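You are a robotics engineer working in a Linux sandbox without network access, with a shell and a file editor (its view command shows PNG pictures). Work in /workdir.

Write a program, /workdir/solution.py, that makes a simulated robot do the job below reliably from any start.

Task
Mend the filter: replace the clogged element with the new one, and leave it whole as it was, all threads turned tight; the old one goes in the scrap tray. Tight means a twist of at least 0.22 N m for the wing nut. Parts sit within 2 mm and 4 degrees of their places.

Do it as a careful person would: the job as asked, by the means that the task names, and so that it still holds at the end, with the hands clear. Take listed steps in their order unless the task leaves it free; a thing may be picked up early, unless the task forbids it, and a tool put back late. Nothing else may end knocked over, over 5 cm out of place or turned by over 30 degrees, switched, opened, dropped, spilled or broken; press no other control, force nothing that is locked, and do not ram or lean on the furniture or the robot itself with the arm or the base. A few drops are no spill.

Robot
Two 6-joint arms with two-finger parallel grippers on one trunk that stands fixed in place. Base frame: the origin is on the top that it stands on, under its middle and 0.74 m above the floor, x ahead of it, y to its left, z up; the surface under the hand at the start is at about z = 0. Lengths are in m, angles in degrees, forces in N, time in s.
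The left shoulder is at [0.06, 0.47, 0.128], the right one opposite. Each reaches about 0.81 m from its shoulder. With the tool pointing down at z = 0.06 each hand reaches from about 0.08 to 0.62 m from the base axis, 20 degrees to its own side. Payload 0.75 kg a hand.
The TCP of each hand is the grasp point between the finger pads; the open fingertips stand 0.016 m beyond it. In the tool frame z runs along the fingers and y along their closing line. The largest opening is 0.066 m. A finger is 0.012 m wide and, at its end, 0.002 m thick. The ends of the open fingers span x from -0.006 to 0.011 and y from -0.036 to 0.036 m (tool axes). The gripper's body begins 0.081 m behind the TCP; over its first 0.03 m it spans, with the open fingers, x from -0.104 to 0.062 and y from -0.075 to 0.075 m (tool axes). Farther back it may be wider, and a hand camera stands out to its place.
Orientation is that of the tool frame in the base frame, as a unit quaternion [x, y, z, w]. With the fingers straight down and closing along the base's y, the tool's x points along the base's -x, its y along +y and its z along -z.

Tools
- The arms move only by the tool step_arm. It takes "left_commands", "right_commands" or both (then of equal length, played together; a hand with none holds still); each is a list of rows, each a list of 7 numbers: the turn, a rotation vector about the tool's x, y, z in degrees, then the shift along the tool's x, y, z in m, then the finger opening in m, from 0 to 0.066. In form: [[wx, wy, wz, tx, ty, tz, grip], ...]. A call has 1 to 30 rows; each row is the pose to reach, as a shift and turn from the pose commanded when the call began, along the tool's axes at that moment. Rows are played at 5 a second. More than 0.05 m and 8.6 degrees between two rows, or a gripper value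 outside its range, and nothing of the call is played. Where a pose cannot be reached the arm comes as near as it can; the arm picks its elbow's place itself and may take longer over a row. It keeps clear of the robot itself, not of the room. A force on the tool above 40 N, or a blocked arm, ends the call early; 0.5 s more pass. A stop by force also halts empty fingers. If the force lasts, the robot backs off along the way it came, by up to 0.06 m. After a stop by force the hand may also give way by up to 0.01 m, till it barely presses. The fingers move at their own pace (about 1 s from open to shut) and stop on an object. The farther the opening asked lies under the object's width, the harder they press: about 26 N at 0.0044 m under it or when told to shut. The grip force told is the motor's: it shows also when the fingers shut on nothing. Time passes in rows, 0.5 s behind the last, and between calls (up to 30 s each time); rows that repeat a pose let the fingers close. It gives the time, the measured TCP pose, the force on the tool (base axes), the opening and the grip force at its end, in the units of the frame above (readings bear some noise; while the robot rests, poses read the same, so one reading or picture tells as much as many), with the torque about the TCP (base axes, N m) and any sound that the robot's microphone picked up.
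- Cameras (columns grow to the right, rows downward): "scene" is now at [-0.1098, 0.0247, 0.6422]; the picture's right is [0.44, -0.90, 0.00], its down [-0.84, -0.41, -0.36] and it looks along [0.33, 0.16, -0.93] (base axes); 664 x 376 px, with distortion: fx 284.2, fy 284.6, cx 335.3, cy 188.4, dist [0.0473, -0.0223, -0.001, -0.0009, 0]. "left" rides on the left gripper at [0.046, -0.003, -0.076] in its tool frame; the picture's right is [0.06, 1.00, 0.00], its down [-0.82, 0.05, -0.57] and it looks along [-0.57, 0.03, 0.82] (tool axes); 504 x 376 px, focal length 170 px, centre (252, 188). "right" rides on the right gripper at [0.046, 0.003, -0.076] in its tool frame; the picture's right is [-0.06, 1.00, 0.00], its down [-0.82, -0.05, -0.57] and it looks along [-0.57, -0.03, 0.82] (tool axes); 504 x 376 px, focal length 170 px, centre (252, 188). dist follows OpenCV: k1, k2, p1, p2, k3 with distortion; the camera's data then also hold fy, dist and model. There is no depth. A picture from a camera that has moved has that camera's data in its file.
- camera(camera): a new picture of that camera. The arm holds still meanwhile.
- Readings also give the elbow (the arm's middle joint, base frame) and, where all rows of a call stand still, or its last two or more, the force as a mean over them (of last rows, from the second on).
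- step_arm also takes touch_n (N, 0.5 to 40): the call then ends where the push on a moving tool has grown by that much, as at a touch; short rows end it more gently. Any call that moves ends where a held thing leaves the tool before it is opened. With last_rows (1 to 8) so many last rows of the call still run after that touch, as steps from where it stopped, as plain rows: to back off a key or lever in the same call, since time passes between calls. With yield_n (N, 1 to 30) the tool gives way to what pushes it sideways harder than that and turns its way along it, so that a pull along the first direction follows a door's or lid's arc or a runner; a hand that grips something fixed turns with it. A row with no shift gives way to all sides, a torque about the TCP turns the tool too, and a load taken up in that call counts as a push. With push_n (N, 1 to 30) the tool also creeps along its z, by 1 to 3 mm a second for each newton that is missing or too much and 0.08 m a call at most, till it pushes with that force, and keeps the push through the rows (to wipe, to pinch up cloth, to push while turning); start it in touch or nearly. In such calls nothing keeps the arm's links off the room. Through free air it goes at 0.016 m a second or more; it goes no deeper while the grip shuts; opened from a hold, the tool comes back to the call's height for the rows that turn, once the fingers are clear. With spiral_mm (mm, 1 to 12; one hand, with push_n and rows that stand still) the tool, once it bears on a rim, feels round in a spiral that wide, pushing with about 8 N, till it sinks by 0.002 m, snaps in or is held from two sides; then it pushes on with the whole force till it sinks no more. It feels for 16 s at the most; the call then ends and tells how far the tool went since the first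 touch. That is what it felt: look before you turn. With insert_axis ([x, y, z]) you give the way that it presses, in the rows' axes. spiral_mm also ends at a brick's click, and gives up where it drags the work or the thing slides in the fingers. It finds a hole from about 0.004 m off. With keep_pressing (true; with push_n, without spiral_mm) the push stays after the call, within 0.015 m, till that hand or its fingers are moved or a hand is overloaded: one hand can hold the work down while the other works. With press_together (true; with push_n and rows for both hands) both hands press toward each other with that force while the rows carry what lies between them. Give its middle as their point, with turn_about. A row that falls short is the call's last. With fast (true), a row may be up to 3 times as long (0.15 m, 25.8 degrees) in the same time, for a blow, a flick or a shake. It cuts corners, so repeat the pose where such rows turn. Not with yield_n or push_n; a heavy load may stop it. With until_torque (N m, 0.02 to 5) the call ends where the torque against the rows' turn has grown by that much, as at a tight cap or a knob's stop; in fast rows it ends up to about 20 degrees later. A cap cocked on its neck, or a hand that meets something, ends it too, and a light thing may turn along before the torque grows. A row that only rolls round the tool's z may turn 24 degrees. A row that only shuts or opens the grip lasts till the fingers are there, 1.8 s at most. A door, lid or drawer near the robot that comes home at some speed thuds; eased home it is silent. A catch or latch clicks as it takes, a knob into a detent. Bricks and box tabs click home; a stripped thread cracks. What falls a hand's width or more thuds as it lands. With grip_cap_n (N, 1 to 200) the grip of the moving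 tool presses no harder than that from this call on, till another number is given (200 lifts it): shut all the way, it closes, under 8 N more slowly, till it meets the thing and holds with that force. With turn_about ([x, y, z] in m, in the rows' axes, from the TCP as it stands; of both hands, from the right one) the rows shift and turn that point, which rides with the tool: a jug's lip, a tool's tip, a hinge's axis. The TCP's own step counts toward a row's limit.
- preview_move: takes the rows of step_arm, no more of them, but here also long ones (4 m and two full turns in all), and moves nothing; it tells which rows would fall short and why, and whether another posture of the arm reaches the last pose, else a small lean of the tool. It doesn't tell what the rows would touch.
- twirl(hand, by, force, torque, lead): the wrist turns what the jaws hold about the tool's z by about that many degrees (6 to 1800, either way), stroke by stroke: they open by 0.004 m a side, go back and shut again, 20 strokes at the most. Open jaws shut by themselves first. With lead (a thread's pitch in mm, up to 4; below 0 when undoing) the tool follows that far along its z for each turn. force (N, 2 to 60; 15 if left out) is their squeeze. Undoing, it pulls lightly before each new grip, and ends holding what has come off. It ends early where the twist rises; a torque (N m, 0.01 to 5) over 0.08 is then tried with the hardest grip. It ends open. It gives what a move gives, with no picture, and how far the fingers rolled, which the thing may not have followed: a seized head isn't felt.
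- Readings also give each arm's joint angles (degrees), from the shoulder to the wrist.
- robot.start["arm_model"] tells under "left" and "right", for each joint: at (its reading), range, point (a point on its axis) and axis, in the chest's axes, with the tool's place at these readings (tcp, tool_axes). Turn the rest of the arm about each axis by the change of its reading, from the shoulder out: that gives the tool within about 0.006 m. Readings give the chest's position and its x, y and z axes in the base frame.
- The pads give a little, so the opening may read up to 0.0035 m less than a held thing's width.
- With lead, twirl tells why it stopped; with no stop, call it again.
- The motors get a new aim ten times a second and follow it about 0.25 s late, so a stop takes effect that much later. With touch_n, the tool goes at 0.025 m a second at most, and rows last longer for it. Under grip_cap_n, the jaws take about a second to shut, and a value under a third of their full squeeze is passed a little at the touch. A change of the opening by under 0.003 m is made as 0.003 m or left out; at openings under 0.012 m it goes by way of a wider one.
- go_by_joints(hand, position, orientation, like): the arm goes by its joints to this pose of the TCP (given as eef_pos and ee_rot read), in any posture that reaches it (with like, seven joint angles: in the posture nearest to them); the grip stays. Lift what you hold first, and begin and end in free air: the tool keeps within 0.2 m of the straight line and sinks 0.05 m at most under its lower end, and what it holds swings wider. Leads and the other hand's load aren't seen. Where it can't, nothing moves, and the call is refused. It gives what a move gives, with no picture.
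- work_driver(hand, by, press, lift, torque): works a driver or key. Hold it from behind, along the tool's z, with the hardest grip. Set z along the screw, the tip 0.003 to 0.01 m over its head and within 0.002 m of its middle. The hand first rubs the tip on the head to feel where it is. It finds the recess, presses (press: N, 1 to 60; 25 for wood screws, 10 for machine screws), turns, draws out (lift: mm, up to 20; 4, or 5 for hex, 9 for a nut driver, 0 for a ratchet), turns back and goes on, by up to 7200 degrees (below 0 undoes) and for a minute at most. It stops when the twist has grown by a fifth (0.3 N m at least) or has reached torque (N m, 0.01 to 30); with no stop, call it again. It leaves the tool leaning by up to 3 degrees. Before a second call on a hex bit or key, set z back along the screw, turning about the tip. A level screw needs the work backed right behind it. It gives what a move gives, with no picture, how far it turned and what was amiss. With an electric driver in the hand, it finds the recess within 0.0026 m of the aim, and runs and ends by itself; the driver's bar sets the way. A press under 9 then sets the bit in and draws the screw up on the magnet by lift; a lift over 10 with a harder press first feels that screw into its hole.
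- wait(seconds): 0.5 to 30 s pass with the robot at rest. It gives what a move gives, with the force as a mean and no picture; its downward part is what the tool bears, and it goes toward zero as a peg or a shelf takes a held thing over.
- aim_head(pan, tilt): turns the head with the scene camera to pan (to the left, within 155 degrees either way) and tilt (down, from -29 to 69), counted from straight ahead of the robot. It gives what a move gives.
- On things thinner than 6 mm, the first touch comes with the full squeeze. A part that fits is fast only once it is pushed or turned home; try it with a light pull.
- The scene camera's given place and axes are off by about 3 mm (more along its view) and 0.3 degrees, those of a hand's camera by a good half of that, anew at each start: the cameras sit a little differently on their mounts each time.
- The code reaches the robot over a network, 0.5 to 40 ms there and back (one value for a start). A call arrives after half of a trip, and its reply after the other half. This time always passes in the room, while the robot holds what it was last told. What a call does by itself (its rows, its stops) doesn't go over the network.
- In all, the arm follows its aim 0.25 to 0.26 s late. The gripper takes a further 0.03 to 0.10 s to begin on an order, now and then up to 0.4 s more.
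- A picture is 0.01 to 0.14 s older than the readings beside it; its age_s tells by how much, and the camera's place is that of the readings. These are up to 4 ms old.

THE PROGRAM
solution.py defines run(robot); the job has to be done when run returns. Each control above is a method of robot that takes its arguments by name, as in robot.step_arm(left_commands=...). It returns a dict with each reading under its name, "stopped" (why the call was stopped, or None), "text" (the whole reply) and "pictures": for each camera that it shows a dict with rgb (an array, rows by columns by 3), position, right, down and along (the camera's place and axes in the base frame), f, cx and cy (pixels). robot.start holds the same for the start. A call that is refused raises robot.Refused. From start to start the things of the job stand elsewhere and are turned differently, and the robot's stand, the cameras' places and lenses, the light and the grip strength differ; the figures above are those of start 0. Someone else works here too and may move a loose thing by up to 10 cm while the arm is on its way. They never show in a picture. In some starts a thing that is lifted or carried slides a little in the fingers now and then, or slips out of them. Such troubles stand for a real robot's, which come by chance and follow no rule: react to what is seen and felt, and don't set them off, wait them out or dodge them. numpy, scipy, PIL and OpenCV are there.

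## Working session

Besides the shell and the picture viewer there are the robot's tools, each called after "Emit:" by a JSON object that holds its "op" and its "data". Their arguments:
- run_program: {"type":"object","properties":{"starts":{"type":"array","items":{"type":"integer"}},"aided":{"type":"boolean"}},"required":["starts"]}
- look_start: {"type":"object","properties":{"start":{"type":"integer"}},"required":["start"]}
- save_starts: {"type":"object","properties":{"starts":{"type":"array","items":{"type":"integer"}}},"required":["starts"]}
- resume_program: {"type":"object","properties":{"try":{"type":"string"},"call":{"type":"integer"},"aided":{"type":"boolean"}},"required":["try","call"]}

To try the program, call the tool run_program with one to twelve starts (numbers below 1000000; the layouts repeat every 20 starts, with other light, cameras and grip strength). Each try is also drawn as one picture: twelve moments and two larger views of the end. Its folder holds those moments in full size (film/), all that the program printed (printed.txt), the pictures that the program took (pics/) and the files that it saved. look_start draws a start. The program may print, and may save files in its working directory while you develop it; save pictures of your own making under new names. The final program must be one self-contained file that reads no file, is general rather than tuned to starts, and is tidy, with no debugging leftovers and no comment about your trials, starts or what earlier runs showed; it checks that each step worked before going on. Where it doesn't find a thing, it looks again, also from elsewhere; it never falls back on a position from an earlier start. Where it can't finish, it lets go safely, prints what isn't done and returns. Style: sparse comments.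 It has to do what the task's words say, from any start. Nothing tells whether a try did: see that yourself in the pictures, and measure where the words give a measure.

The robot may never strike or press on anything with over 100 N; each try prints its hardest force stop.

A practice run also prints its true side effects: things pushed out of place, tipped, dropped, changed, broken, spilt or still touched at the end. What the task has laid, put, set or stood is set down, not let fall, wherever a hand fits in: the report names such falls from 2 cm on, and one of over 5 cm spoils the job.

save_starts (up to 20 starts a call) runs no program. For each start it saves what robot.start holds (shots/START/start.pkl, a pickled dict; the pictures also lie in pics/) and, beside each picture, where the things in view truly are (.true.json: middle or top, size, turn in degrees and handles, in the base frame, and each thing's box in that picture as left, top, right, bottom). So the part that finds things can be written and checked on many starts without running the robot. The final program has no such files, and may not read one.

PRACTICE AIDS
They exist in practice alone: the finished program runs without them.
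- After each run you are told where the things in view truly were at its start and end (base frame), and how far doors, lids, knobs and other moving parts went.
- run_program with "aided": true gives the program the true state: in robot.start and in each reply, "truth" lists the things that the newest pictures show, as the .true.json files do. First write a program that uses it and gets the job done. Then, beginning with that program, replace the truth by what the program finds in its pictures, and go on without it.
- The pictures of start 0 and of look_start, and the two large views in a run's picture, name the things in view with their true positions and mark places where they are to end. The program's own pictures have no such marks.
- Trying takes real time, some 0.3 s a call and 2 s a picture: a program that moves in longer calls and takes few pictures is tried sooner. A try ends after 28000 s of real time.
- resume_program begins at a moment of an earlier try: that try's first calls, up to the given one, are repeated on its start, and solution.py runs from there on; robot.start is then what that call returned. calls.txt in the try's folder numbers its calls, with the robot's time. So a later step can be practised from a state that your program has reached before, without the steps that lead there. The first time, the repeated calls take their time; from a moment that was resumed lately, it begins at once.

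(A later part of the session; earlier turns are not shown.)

Emit:
{"op": "run_program", "data": {"starts": [14,700,703,704,707,709,711,712,715,716,718,733], "aided": false}}

```text
start 14: the program ran to its end; ended at 511 s after 295 calls; force stops 0; side effects: none; picture: runs/045_start14/film.png
truly, at the start (base frame, m): new element middle [0.178, -0.023, 0.028], turned 67.0 degrees; filter cover middle [0.31, -0.12, 0.067], turned -90.0 degrees; wing nut middle [0.31, -0.12, 0.116], turned -90.0 degrees; scrap tray top [0.43, 0.111, 0.004], turned -106.0 degrees; filter leaflet middle [0.554, -0.216, 0.133], turned -94.0 degrees; scrap tray middle [0.43, 0.111, 0.015], turned -106.0 degrees; gauging probe middle [0.22, 0.37, 0.066], turned -90.0 degrees; probe slide middle [0.359, 0.432, 0.079], slid to 0.0 (shut 0.0, open 0.042); swing arm middle [0.373, 0.447, 0.08], turned to 80.0 degrees (shut 0.0, open 80.0)
truly, at the end (base frame, m): new element middle [0.31, -0.12, 0.062], turned 67.0 degrees; filter cover middle [0.31, -0.119, 0.067], turned -91.0 degrees; wing nut middle [0.31, -0.12, 0.116], turned -68.0 degrees; clogged element middle [0.426, 0.106, 0.032], turned -62.0 degrees; scrap tray top [0.43, 0.111, 0.004], turned -106.0 degrees; probe slide middle [0.359, 0.432, 0.079], slid to 0.0 (shut 0.0, open 0.042); swing arm middle [0.373, 0.447, 0.08], turned to 80.0 degrees (shut 0.0, open 80.0); gauging probe middle [0.22, 0.37, 0.066], turned -90.0 degrees; probe leaflet middle [0.569, 0.54, 0.133], turned -90.0 degrees; copper test workpiece middle [0.31, 0.73, 0.008], turned -90.0 degrees; filter leaflet middle [0.554, -0.216, 0.133], turned -94.0 degrees
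truly, parts that move: probe slide slides from 0 (shut) to 42 (open) mm: 0 at the start, 0 to 0 on the way, 0 at the end; swing arm turns from 0 (shut) to 80 (open) degrees: 80 at the start, 80 to 80 on the way, 80 at the end

start 700: the program ran to its end; ended at 526 s after 316 calls; force stops 0; side effects: none; picture: runs/045_start700/film.png
truly, at the start (base frame, m): new element middle [0.288, 0.066, 0.028], turned -68.0 degrees; filter cover middle [0.31, -0.07, 0.067], turned -90.0 degrees; wing nut middle [0.31, -0.07, 0.116], turned -90.0 degrees; scrap tray top [0.217, 0.201, 0.004], turned -66.0 degrees; scrap tray middle [0.217, 0.201, 0.015], turned -66.0 degrees; filter leaflet middle [0.512, -0.035, 0.133], turned -96.0 degrees; gauging probe middle [0.22, 0.42, 0.066], turned -90.0 degrees; probe slide middle [0.359, 0.482, 0.079], slid to 0.0 (shut 0.0, open 0.042); swing arm middle [0.373, 0.497, 0.08], turned to 80.0 degrees (shut 0.0, open 80.0)
truly, at the end (base frame, m): new element middle [0.309, -0.07, 0.062], turned -98.0 degrees; filter cover middle [0.309, -0.07, 0.067], turned -82.0 degrees; wing nut middle [0.31, -0.07, 0.116], turned -65.0 degrees; clogged element middle [0.215, 0.202, 0.032], turned -47.0 degrees; scrap tray top [0.217, 0.201, 0.004], turned -66.0 degrees; gauging probe middle [0.22, 0.42, 0.066], turned -90.0 degrees; probe slide middle [0.359, 0.482, 0.079], slid to 0.0 (shut 0.0, open 0.042); swing arm middle [0.373, 0.497, 0.08], turned to 80.0 degrees (shut 0.0, open 80.0); probe leaflet middle [0.569, 0.59, 0.133], turned -90.0 degrees; scrap tray middle [0.217, 0.201, 0.015], turned -66.0 degrees; copper test workpiece middle [0.31, 0.78, 0.008], turned -90.0 degrees
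truly, parts that move: probe slide slides from 0 (shut) to 42 (open) mm: 0 at the start, 0 to 0 on the way, 0 at the end; swing arm turns from 0 (shut) to 80 (open) degrees: 80 at the start, 80 to 80 on the way, 80 at the end

start 703: the program ran to its end; ended at 525 s after 302 calls; force stops 0; side effects: none; picture: runs/045_start703/film.png
truly, at the start (base frame, m): new element middle [0.404, 0.043, 0.028], turned 153.0 degrees; filter cover middle [0.36, -0.12, 0.067], turned -90.0 degrees; wing nut middle [0.36, -0.12, 0.116], turned -90.0 degrees; scrap tray top [0.218, 0.115, 0.004], turned -50.0 degrees; scrap tray middle [0.218, 0.115, 0.015], turned -50.0 degrees; gauging probe middle [0.27, 0.37, 0.066], turned -90.0 degrees; filter leaflet middle [0.586, -0.069, 0.133], turned -90.0 degrees; probe slide middle [0.409, 0.432, 0.079], slid to 0.0 (shut 0.0, open 0.042); swing arm middle [0.423, 0.447, 0.08], turned to 80.0 degrees (shut 0.0, open 80.0)
truly, at the end (base frame, m): new element middle [0.361, -0.119, 0.062], turned 168.0 degrees; filter cover middle [0.359, -0.12, 0.067], turned -88.0 degrees; wing nut middle [0.36, -0.12, 0.116], turned -66.0 degrees; clogged element middle [0.219, 0.117, 0.032], turned -26.0 degrees; scrap tray top [0.218, 0.115, 0.004], turned -50.0 degrees; gauging probe middle [0.27, 0.37, 0.066], turned -90.0 degrees; probe slide middle [0.409, 0.432, 0.079], slid to 0.0 (shut 0.0, open 0.042); swing arm middle [0.423, 0.447, 0.08], turned to 80.0 degrees (shut 0.0, open 80.0); copper test workpiece middle [0.36, 0.73, 0.008], turned -90.0 degrees; probe leaflet middle [0.619, 0.54, 0.133], turned -90.0 degrees
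truly, parts that move: probe slide slides from 0 (shut) to 42 (open) mm: 0 at the start, 0 to 0 on the way, 0 at the end; swing arm turns from 0 (shut) to 80 (open) degrees: 80 at the start, 80 to 80 on the way, 80 at the end

start 704: the program ran to its end; ended at 481 s after 288 calls; force stops 0; side effects: none; picture: runs/045_start704/film.png
truly, at the start (base frame, m): new element middle [0.249, 0.005, 0.028], turned 33.0 degrees; filter cover middle [0.31, -0.17, 0.067], turned -90.0 degrees; wing nut middle [0.31, -0.17, 0.116], turned -90.0 degrees; scrap tray top [0.359, -0.039, 0.004], turned -8.0 degrees; scrap tray middle [0.359, -0.039, 0.015], turned -8.0 degrees; filter leaflet middle [0.56, -0.039, 0.133], turned -95.0 degrees; gauging probe middle [0.22, 0.32, 0.066], turned -90.0 degrees; probe slide middle [0.359, 0.382, 0.079], slid to 0.0 (shut 0.0, open 0.042); swing arm middle [0.373, 0.397, 0.08], turned to 80.0 degrees (shut 0.0, open 80.0)
truly, at the end (base frame, m): new element middle [0.31, -0.17, 0.062], turned 3.0 degrees; filter cover middle [0.31, -0.169, 0.067], turned -90.0 degrees; wing nut middle [0.31, -0.17, 0.116], turned -65.0 degrees; clogged element middle [0.353, -0.037, 0.032], turned -35.0 degrees; scrap tray top [0.359, -0.039, 0.004], turned -8.0 degrees; swing arm middle [0.373, 0.397, 0.08], turned to 80.0 degrees (shut 0.0, open 80.0); probe slide middle [0.359, 0.382, 0.079], slid to 0.0 (shut 0.0, open 0.042); gauging probe middle [0.22, 0.32, 0.066], turned -90.0 degrees; probe leaflet middle [0.569, 0.49, 0.133], turned -90.0 degrees; copper test workpiece middle [0.31, 0.68, 0.008], turned -90.0 degrees
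truly, parts that move: probe slide slides from 0 (shut) to 42 (open) mm: 0 at the start, 0 to 0 on the way, 0 at the end; swing arm turns from 0 (shut) to 80 (open) degrees: 80 at the start, 80 to 80 on the way, 80 at the end

start 707: the program ran to its end; ended at 530 s after 316 calls; force stops 0; side effects: none; picture: runs/045_start707/film.png
truly, at the start (base frame, m): new element middle [0.273, 0.015, 0.028], turned -136.0 degrees; filter cover middle [0.31, -0.17, 0.067], turned -90.0 degrees; wing nut middle [0.31, -0.17, 0.116], turned -90.0 degrees; scrap tray top [0.296, 0.136, 0.004], turned -107.0 degrees; filter leaflet middle [0.506, -0.226, 0.133], turned -80.0 degrees; scrap tray middle [0.296, 0.136, 0.015], turned -107.0 degrees; gauging probe middle [0.22, 0.32, 0.066], turned -90.0 degrees; probe slide middle [0.359, 0.382, 0.079], slid to 0.0 (shut 0.0, open 0.042); swing arm middle [0.373, 0.397, 0.08], turned to 80.0 degrees (shut 0.0, open 80.0)
truly, at the end (base frame, m): new element middle [0.31, -0.17, 0.062], turned -136.0 degrees; filter cover middle [0.31, -0.17, 0.067], turned -44.0 degrees; wing nut middle [0.31, -0.17, 0.116], turned -67.0 degrees; clogged element middle [0.293, 0.141, 0.032], turned -75.0 degrees; scrap tray top [0.296, 0.136, 0.004], turned -107.0 degrees; swing arm middle [0.373, 0.397, 0.08], turned to 80.0 degrees (shut 0.0, open 80.0); probe slide middle [0.359, 0.382, 0.079], slid to 0.0 (shut 0.0, open 0.042); gauging probe middle [0.22, 0.32, 0.066], turned -90.0 degrees; probe leaflet middle [0.569, 0.49, 0.133], turned -90.0 degrees; copper test workpiece middle [0.31, 0.68, 0.008], turned -90.0 degrees; filter leaflet middle [0.506, -0.226, 0.133], turned -80.0 degrees; scrap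 tray middle [0.296, 0.136, 0.015], turned -107.0 degrees
truly, parts that move: probe slide slides from 0 (shut) to 42 (open) mm: 0 at the start, 0 to 0 on the way, 0 at the end; swing arm turns from 0 (shut) to 80 (open) degrees: 80 at the start, 80 to 80 on the way, 80 at the end

start 709: the program ran to its end; ended at 534 s after 310 calls; force stops 0; side effects: none; picture: runs/045_start709/film.png
truly, at the start (base frame, m): new element middle [0.223, 0.072, 0.028], turned 132.0 degrees; filter cover middle [0.36, -0.12, 0.067], turned -90.0 degrees; wing nut middle [0.36, -0.12, 0.116], turned -90.0 degrees; scrap tray top [0.383, 0.057, 0.004], turned -173.0 degrees; scrap tray middle [0.383, 0.057, 0.015], turned -173.0 degrees; gauging probe middle [0.27, 0.37, 0.066], turned -90.0 degrees; filter leaflet middle [0.599, -0.151, 0.133], turned -94.0 degrees; probe slide middle [0.409, 0.432, 0.079], slid to 0.0 (shut 0.0, open 0.042)
truly, at the end (base frame, m): new element middle [0.359, -0.12, 0.062], turned 87.0 degrees; filter cover middle [0.361, -0.12, 0.067], turned -89.0 degrees; wing nut middle [0.36, -0.12, 0.116], turned -68.0 degrees; clogged element middle [0.383, 0.042, 0.032], turned -105.0 degrees; scrap tray top [0.383, 0.057, 0.004], turned -173.0 degrees; gauging probe middle [0.27, 0.37, 0.066], turned -90.0 degrees; probe slide middle [0.409, 0.432, 0.079], slid to 0.0 (shut 0.0, open 0.042); swing arm middle [0.423, 0.447, 0.08], turned to 80.0 degrees (shut 0.0, open 80.0); copper test workpiece middle [0.36, 0.73, 0.008], turned -90.0 degrees; probe leaflet middle [0.619, 0.54, 0.133], turned -90.0 degrees
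truly, parts that move: probe slide slides from 0 (shut) to 42 (open) mm: 0 at the start, 0 to 0 on the way, 0 at the end; swing arm turns from 0 (shut) to 80 (open) degrees: 80 at the start, 80 to 80 on the way, 80 at the end

start 711: the program ran to its end; ended at 524 s after 307 calls; force stops 0; side effects: none; picture: runs/045_start711/film.png
truly, at the start (base frame, m): new element middle [0.358, 0.023, 0.028], turned 34.0 degrees; filter cover middle [0.36, -0.12, 0.067], turned -90.0 degrees; wing nut middle [0.36, -0.12, 0.116], turned -90.0 degrees; scrap tray top [0.163, 0.007, 0.004], turned -69.0 degrees; scrap tray middle [0.163, 0.007, 0.015], turned -69.0 degrees; gauging probe middle [0.27, 0.37, 0.066], turned -90.0 degrees; filter leaflet middle [0.6, -0.082, 0.133], turned -85.0 degrees; probe slide middle [0.409, 0.432, 0.079], slid to 0.0 (shut 0.0, open 0.042)
truly, at the end (base frame, m): new element middle [0.36, -0.12, 0.062], turned -11.0 degrees; filter cover middle [0.36, -0.12, 0.067], turned -90.0 degrees; wing nut middle [0.36, -0.12, 0.116], turned -64.0 degrees; clogged element middle [0.163, 0.009, 0.032], turned -89.0 degrees; scrap tray top [0.163, 0.007, 0.004], turned -69.0 degrees; gauging probe middle [0.27, 0.37, 0.066], turned -90.0 degrees; probe slide middle [0.409, 0.432, 0.079], slid to 0.0 (shut 0.0, open 0.042); swing arm middle [0.423, 0.447, 0.08], turned to 80.0 degrees (shut 0.0, open 80.0); copper test workpiece middle [0.36, 0.73, 0.008], turned -90.0 degrees; probe leaflet middle [0.619, 0.54, 0.133], turned -90.0 degrees
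truly, parts that move: probe slide slides from 0 (shut) to 42 (open) mm: 0 at the start, 0 to 0 on the way, 0 at the end; swing arm turns from 0 (shut) to 80 (open) degrees: 80 at the start, 80 to 80 on the way, 80 at the end

start 712: the program ran to its end; ended at 483 s after 281 calls; force stops 0; side effects: none; picture: runs/045_start712/film.png
truly, at the start (base frame, m): new element middle [0.14, -0.243, 0.028], turned 174.0 degrees; filter cover middle [0.26, -0.22, 0.067], turned -90.0 degrees; wing nut middle [0.26, -0.22, 0.116], turned -90.0 degrees; scrap tray top [0.39, 0.008, 0.004], turned -82.0 degrees; probe leaflet middle [0.519, 0.44, 0.133], turned -90.0 degrees; swing arm middle [0.323, 0.347, 0.08], turned to 80.0 degrees (shut 0.0, open 80.0); probe slide middle [0.309, 0.332, 0.079], slid to 0.0 (shut 0.0, open 0.042); filter leaflet middle [0.441, -0.345, 0.133], turned -92.0 degrees; copper test workpiece middle [0.26, 0.63, 0.008], turned -90.0 degrees; gauging probe middle [0.17, 0.27, 0.066], turned -90.0 degrees
truly, at the end (base frame, m): filter cover middle [0.26, -0.22, 0.067], turned -90.0 degrees; wing nut middle [0.26, -0.22, 0.116], turned -69.0 degrees; clogged element middle [0.391, 0.019, 0.032], turned -76.0 degrees; scrap tray top [0.39, 0.008, 0.004], turned -82.0 degrees; swing arm middle [0.323, 0.347, 0.08], turned to 80.0 degrees (shut 0.0, open 80.0); probe slide middle [0.309, 0.332, 0.079], slid to 0.0 (shut 0.0, open 0.042); filter leaflet middle [0.441, -0.345, 0.133], turned -92.0 degrees; gauging probe middle [0.17, 0.27, 0.066], turned -90.0 degrees; probe leaflet middle [0.519, 0.44, 0.133], turned -90.0 degrees; copper test workpiece middle [0.26, 0.63, 0.008], turned -90.0 degrees
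truly, parts that move: swing arm turns from 0 (shut) to 80 (open) degrees: 80 at the start, 80 to 80 on the way, 80 at the end; probe slide slides from 0 (shut) to 42 (open) mm: 0 at the start, 0 to 0 on the way, 0 at the end

start 715: the program ran to its end; ended at 505 s after 298 calls; force stops 0; side effects: none; picture: runs/045_start715/film.png
truly, at the start (base frame, m): new element middle [0.337, -0.008, 0.028], turned 123.0 degrees; filter cover middle [0.36, -0.12, 0.067], turned -90.0 degrees; wing nut middle [0.36, -0.12, 0.116], turned -90.0 degrees; scrap tray top [0.252, 0.154, 0.004], turned -86.0 degrees; scrap tray middle [0.252, 0.154, 0.015], turned -86.0 degrees; gauging probe middle [0.27, 0.37, 0.066], turned -90.0 degrees; filter leaflet middle [0.608, -0.124, 0.133], turned -86.0 degrees; probe slide middle [0.409, 0.432, 0.079], slid to 0.0 (shut 0.0, open 0.042); swing arm middle [0.423, 0.447, 0.08], turned to 80.0 degrees (shut 0.0, open 80.0)
truly, at the end (base frame, m): new element middle [0.361, -0.12, 0.062], turned 138.0 degrees; filter cover middle [0.361, -0.12, 0.067], turned -90.0 degrees; wing nut middle [0.36, -0.12, 0.116], turned -62.0 degrees; clogged element middle [0.253, 0.154, 0.032], turned -59.0 degrees; scrap tray top [0.252, 0.154, 0.004], turned -86.0 degrees; gauging probe middle [0.27, 0.37, 0.066], turned -90.0 degrees; probe slide middle [0.409, 0.432, 0.079], slid to 0.0 (shut 0.0, open 0.042); swing arm middle [0.423, 0.447, 0.08], turned to 80.0 degrees (shut 0.0, open 80.0); copper test workpiece middle [0.36, 0.73, 0.008], turned -90.0 degrees; probe leaflet middle [0.619, 0.54, 0.133], turned -90.0 degrees; scrap tray middle [0.252, 0.154, 0.015], turned -86.0 degrees
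truly, parts that move: probe slide slides from 0 (shut) to 42 (open) mm: 0 at the start, 0 to 0 on the way, 0 at the end; swing arm turns from 0 (shut) to 80 (open) degrees: 80 at the start, 80 to 80 on the way, 80 at the end

start 716: the program ran to its end; ended at 502 s after 298 calls; force stops 0; side effects: none; picture: runs/045_start716/film.png
truly, at the start (base frame, m): new element middle [0.169, -0.055, 0.028], turned -115.0 degrees; filter cover middle [0.31, -0.12, 0.067], turned -90.0 degrees; wing nut middle [0.31, -0.12, 0.116], turned -90.0 degrees; scrap tray top [0.299, 0.187, 0.004], turned -75.0 degrees; filter leaflet middle [0.539, -0.113, 0.133], turned -85.0 degrees; scrap tray middle [0.299, 0.187, 0.015], turned -75.0 degrees; gauging probe middle [0.22, 0.37, 0.066], turned -90.0 degrees; probe slide middle [0.359, 0.432, 0.079], slid to 0.0 (shut 0.0, open 0.042)
truly, at the end (base frame, m): new element middle [0.31, -0.12, 0.062], turned -115.0 degrees; filter cover middle [0.31, -0.12, 0.067], turned -90.0 degrees; wing nut middle [0.31, -0.12, 0.116], turned 114.0 degrees; clogged element middle [0.299, 0.192, 0.032], turned -43.0 degrees; scrap tray top [0.299, 0.187, 0.004], turned -75.0 degrees; probe slide middle [0.359, 0.432, 0.079], slid to 0.0 (shut 0.0, open 0.042); swing arm middle [0.373, 0.447, 0.08], turned to 80.0 degrees (shut 0.0, open 80.0); gauging probe middle [0.22, 0.37, 0.066], turned -90.0 degrees; probe leaflet middle [0.569, 0.54, 0.133], turned -90.0 degrees; copper test workpiece middle [0.31, 0.73, 0.008], turned -90.0 degrees; scrap tray middle [0.299, 0.187, 0.015], turned -75.0 degrees
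truly, parts that move: probe slide slides from 0 (shut) to 42 (open) mm: 0 at the start, 0 to 0 on the way, 0 at the end; swing arm turns from 0 (shut) to 80 (open) degrees: 80 at the start, 80 to 80 on the way, 80 at the end

start 718: the program ran to its end; ended at 510 s after 296 calls; force stops 0; side effects: none; picture: runs/045_start718/film.png
truly, at the start (base frame, m): new element middle [0.369, -0.005, 0.028], turned 35.0 degrees; filter cover middle [0.36, -0.12, 0.067], turned -90.0 degrees; wing nut middle [0.36, -0.12, 0.116], turned -90.0 degrees; scrap tray top [0.248, 0.133, 0.004], turned -62.0 degrees; scrap tray middle [0.248, 0.133, 0.015], turned -62.0 degrees; filter leaflet middle [0.59, -0.21, 0.133], turned -88.0 degrees; gauging probe middle [0.27, 0.37, 0.066], turned -90.0 degrees; probe slide middle [0.409, 0.432, 0.079], slid to 0.0 (shut 0.0, open 0.042); swing arm middle [0.423, 0.447, 0.08], turned to 80.0 degrees (shut 0.0, open 80.0)
truly, at the end (base frame, m): new element middle [0.359, -0.12, 0.062], turned 36.0 degrees; filter cover middle [0.36, -0.119, 0.067], turned -91.0 degrees; wing nut middle [0.36, -0.12, 0.116], turned -64.0 degrees; clogged element middle [0.245, 0.137, 0.032], turned -44.0 degrees; scrap tray top [0.248, 0.133, 0.004], turned -62.0 degrees; gauging probe middle [0.27, 0.37, 0.066], turned -90.0 degrees; probe slide middle [0.409, 0.432, 0.079], slid to 0.0 (shut 0.0, open 0.042); swing arm middle [0.423, 0.447, 0.08], turned to 80.0 degrees (shut 0.0, open 80.0); copper test workpiece middle [0.36, 0.73, 0.008], turned -90.0 degrees; probe leaflet middle [0.619, 0.54, 0.133], turned -90.0 degrees; scrap tray middle [0.248, 0.133, 0.015], turned -62.0 degrees
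truly, parts that move: probe slide slides from 0 (shut) to 42 (open) mm: 0 at the start, 0 to 0 on the way, 0 at the end; swing arm turns from 0 (shut) to 80 (open) degrees: 80 at the start, 80 to 80 on the way, 80 at the end

start 733: the program ran to its end; ended at 573 s after 337 calls; force stops 0; side effects: none; picture: runs/045_start733/film.png
truly, at the start (base frame, m): new element middle [0.235, 0.067, 0.028], turned 117.0 degrees; filter cover middle [0.31, -0.07, 0.067], turned -90.0 degrees; wing nut middle [0.31, -0.07, 0.116], turned -90.0 degrees; scrap tray top [0.249, 0.207, 0.004], turned -104.0 degrees; scrap tray middle [0.249, 0.207, 0.015], turned -104.0 degrees; gauging probe middle [0.22, 0.42, 0.066], turned -90.0 degrees; filter leaflet middle [0.517, -0.103, 0.133], turned -81.0 degrees; probe slide middle [0.359, 0.482, 0.079], slid to 0.0 (shut 0.0, open 0.042); swing arm middle [0.373, 0.497, 0.08], turned to 80.0 degrees (shut 0.0, open 80.0)
truly, at the end (base frame, m): new element middle [0.31, -0.07, 0.062], turned 73.0 degrees; filter cover middle [0.31, -0.069, 0.067], turned -80.0 degrees; wing nut middle [0.31, -0.07, 0.116], turned -67.0 degrees; clogged element middle [0.25, 0.204, 0.032], turned -61.0 degrees; scrap tray top [0.249, 0.207, 0.004], turned -104.0 degrees; gauging probe middle [0.22, 0.42, 0.066], turned -90.0 degrees; probe slide middle [0.359, 0.482, 0.079], slid to 0.0 (shut 0.0, open 0.042); swing arm middle [0.373, 0.497, 0.08], turned to 80.0 degrees (shut 0.0, open 80.0); probe leaflet middle [0.569, 0.59, 0.133], turned -90.0 degrees; scrap tray middle [0.249, 0.207, 0.015], turned -104.0 degrees; copper test workpiece middle [0.31, 0.78, 0.008], turned -90.0 degrees
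truly, parts that move: probe slide slides from 0 (shut) to 42 (open) mm: 0 at the start, 0 to 0 on the way, 0 at the end; swing arm turns from 0 (shut) to 80 (open) degrees: 80 at the start, 80 to 80 on the way, 80 at the end
```

```bash
cd /workdir; ./rep 045
```

```text
== 045_start14 mount 0.873  cal 4.772 pulls -0 -0 13  twist -0.05  0.09  0.51] 0.15 [295] The filter is mended a
== 045_start700 mount 0.813  cal 4.234 pulls -0 0 12  twist -0.14 -0.11  0.47] 0.12 [316] The filter is mended a
== 045_start703 mount 0.731  cal 5.79 pulls -0 11  twist -0.21  0.08  0.53] 0.14 [302] The filter is mended a
== 045_start704 mount 0.874  cal 4.328 pulls 0 0 12  twist 0.02 0.24 0.47] 0.12 [288] The filter is mended a
== 045_start707 mount 0.969  cal 4.918 pulls -0 14  twist -0.07  0.21  0.48] 0.13 [316] The filter is mended a
[116] Trouble: the collar slipped out of the fingers.
== 045_start709 mount 0.925  cal 4.359 pulls 0 12  twist 0.13 0.11 0.53] 0.12 [310] The filter is mended a
== 045_start711 mount 0.898  cal 5.189 pulls 0 12  twist  0.   -0.05  0.47] 0.11 [307] The filter is mended a
== 045_start712 mount 0.802  cal 4.272 pulls -0 13  twist 0.02 0.01 0.55] 0.14 [281] The filter is mended a
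== 045_start715 mount 0.808  cal 5.593 pulls -0 13  twist -0.14 -0.16  0.45] 0.11 [298] The filter is mended a
== 045_start716 mount 0.863  cal 4.402 pulls -0 0 0 14 13  twist -0.06  0.13  0.51] 0.13 [298] The filter is mended a
[85] Trouble: the wing nut slipped out of the fingers.
== 045_start718 mount 0.875  cal 3.619 pulls -0 0 0 -0 12  twist -0.07  0.    0.55] 0.15 [296] The filter is mended a
== 045_start733 mount 0.929  cal 3.937 pulls -0 13  twist 0.21 0.06 0.53] 0.14 [337] The filter is mended a
[103] Trouble: the cover slipped out of the fingers.
[116] Trouble: the collar slipped out of the fingers.
```

```bash
cd /workdir && ls && cat mkfinal && cat mk && wc -l dev/*.py | tail -30
```

```text
__pycache__
dev
final_last.py
last
m0.png
m1.png
m2.png
mk
mkfinal
o
pics
py
rep
runs
shots
solution.py
start0
truth.txt
z1.png
#!/bin/bash
cd /workdir; cat dev/core.py dev/models.py dev/arm.py dev/job.py | grep -v "# DEV" > solution.py; python3 -m py_compile solution.py; cp solution.py final_last.py
#!/bin/bash
cd /workdir; cat dev/core.py dev/models.py dev/arm.py dev/job.py dev/devtail.py dev/$1.py > solution.py; python3 -m py_compile solution.py
   576 dev/job_v2.py
   727 dev/job_v3.py
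   790 dev/job_v4.py
   795 dev/job_v5.py
    13 dev/kin.py
   258 dev/models.py
   171 dev/models_v2.py
   251 dev/models_v4.py
   258 dev/models_v5.py
    16 dev/mont.py
    11 dev/reach.py
    24 dev/rp.py
     7 dev/show.py
    25 dev/stops.py
     3 dev/t1.py
     9 dev/t10.py
    26 dev/t11.py
    11 dev/t12.py
     3 dev/t13.py
    15 dev/t14.py
    29 dev/t2.py
    30 dev/t3.py
     8 dev/t4.py
    16 dev/t5.py
    31 dev/t6.py
    15 dev/t7.py
    33 dev/t8.py
    11 dev/t9.py
    47 dev/vis.py
  8653 total
```

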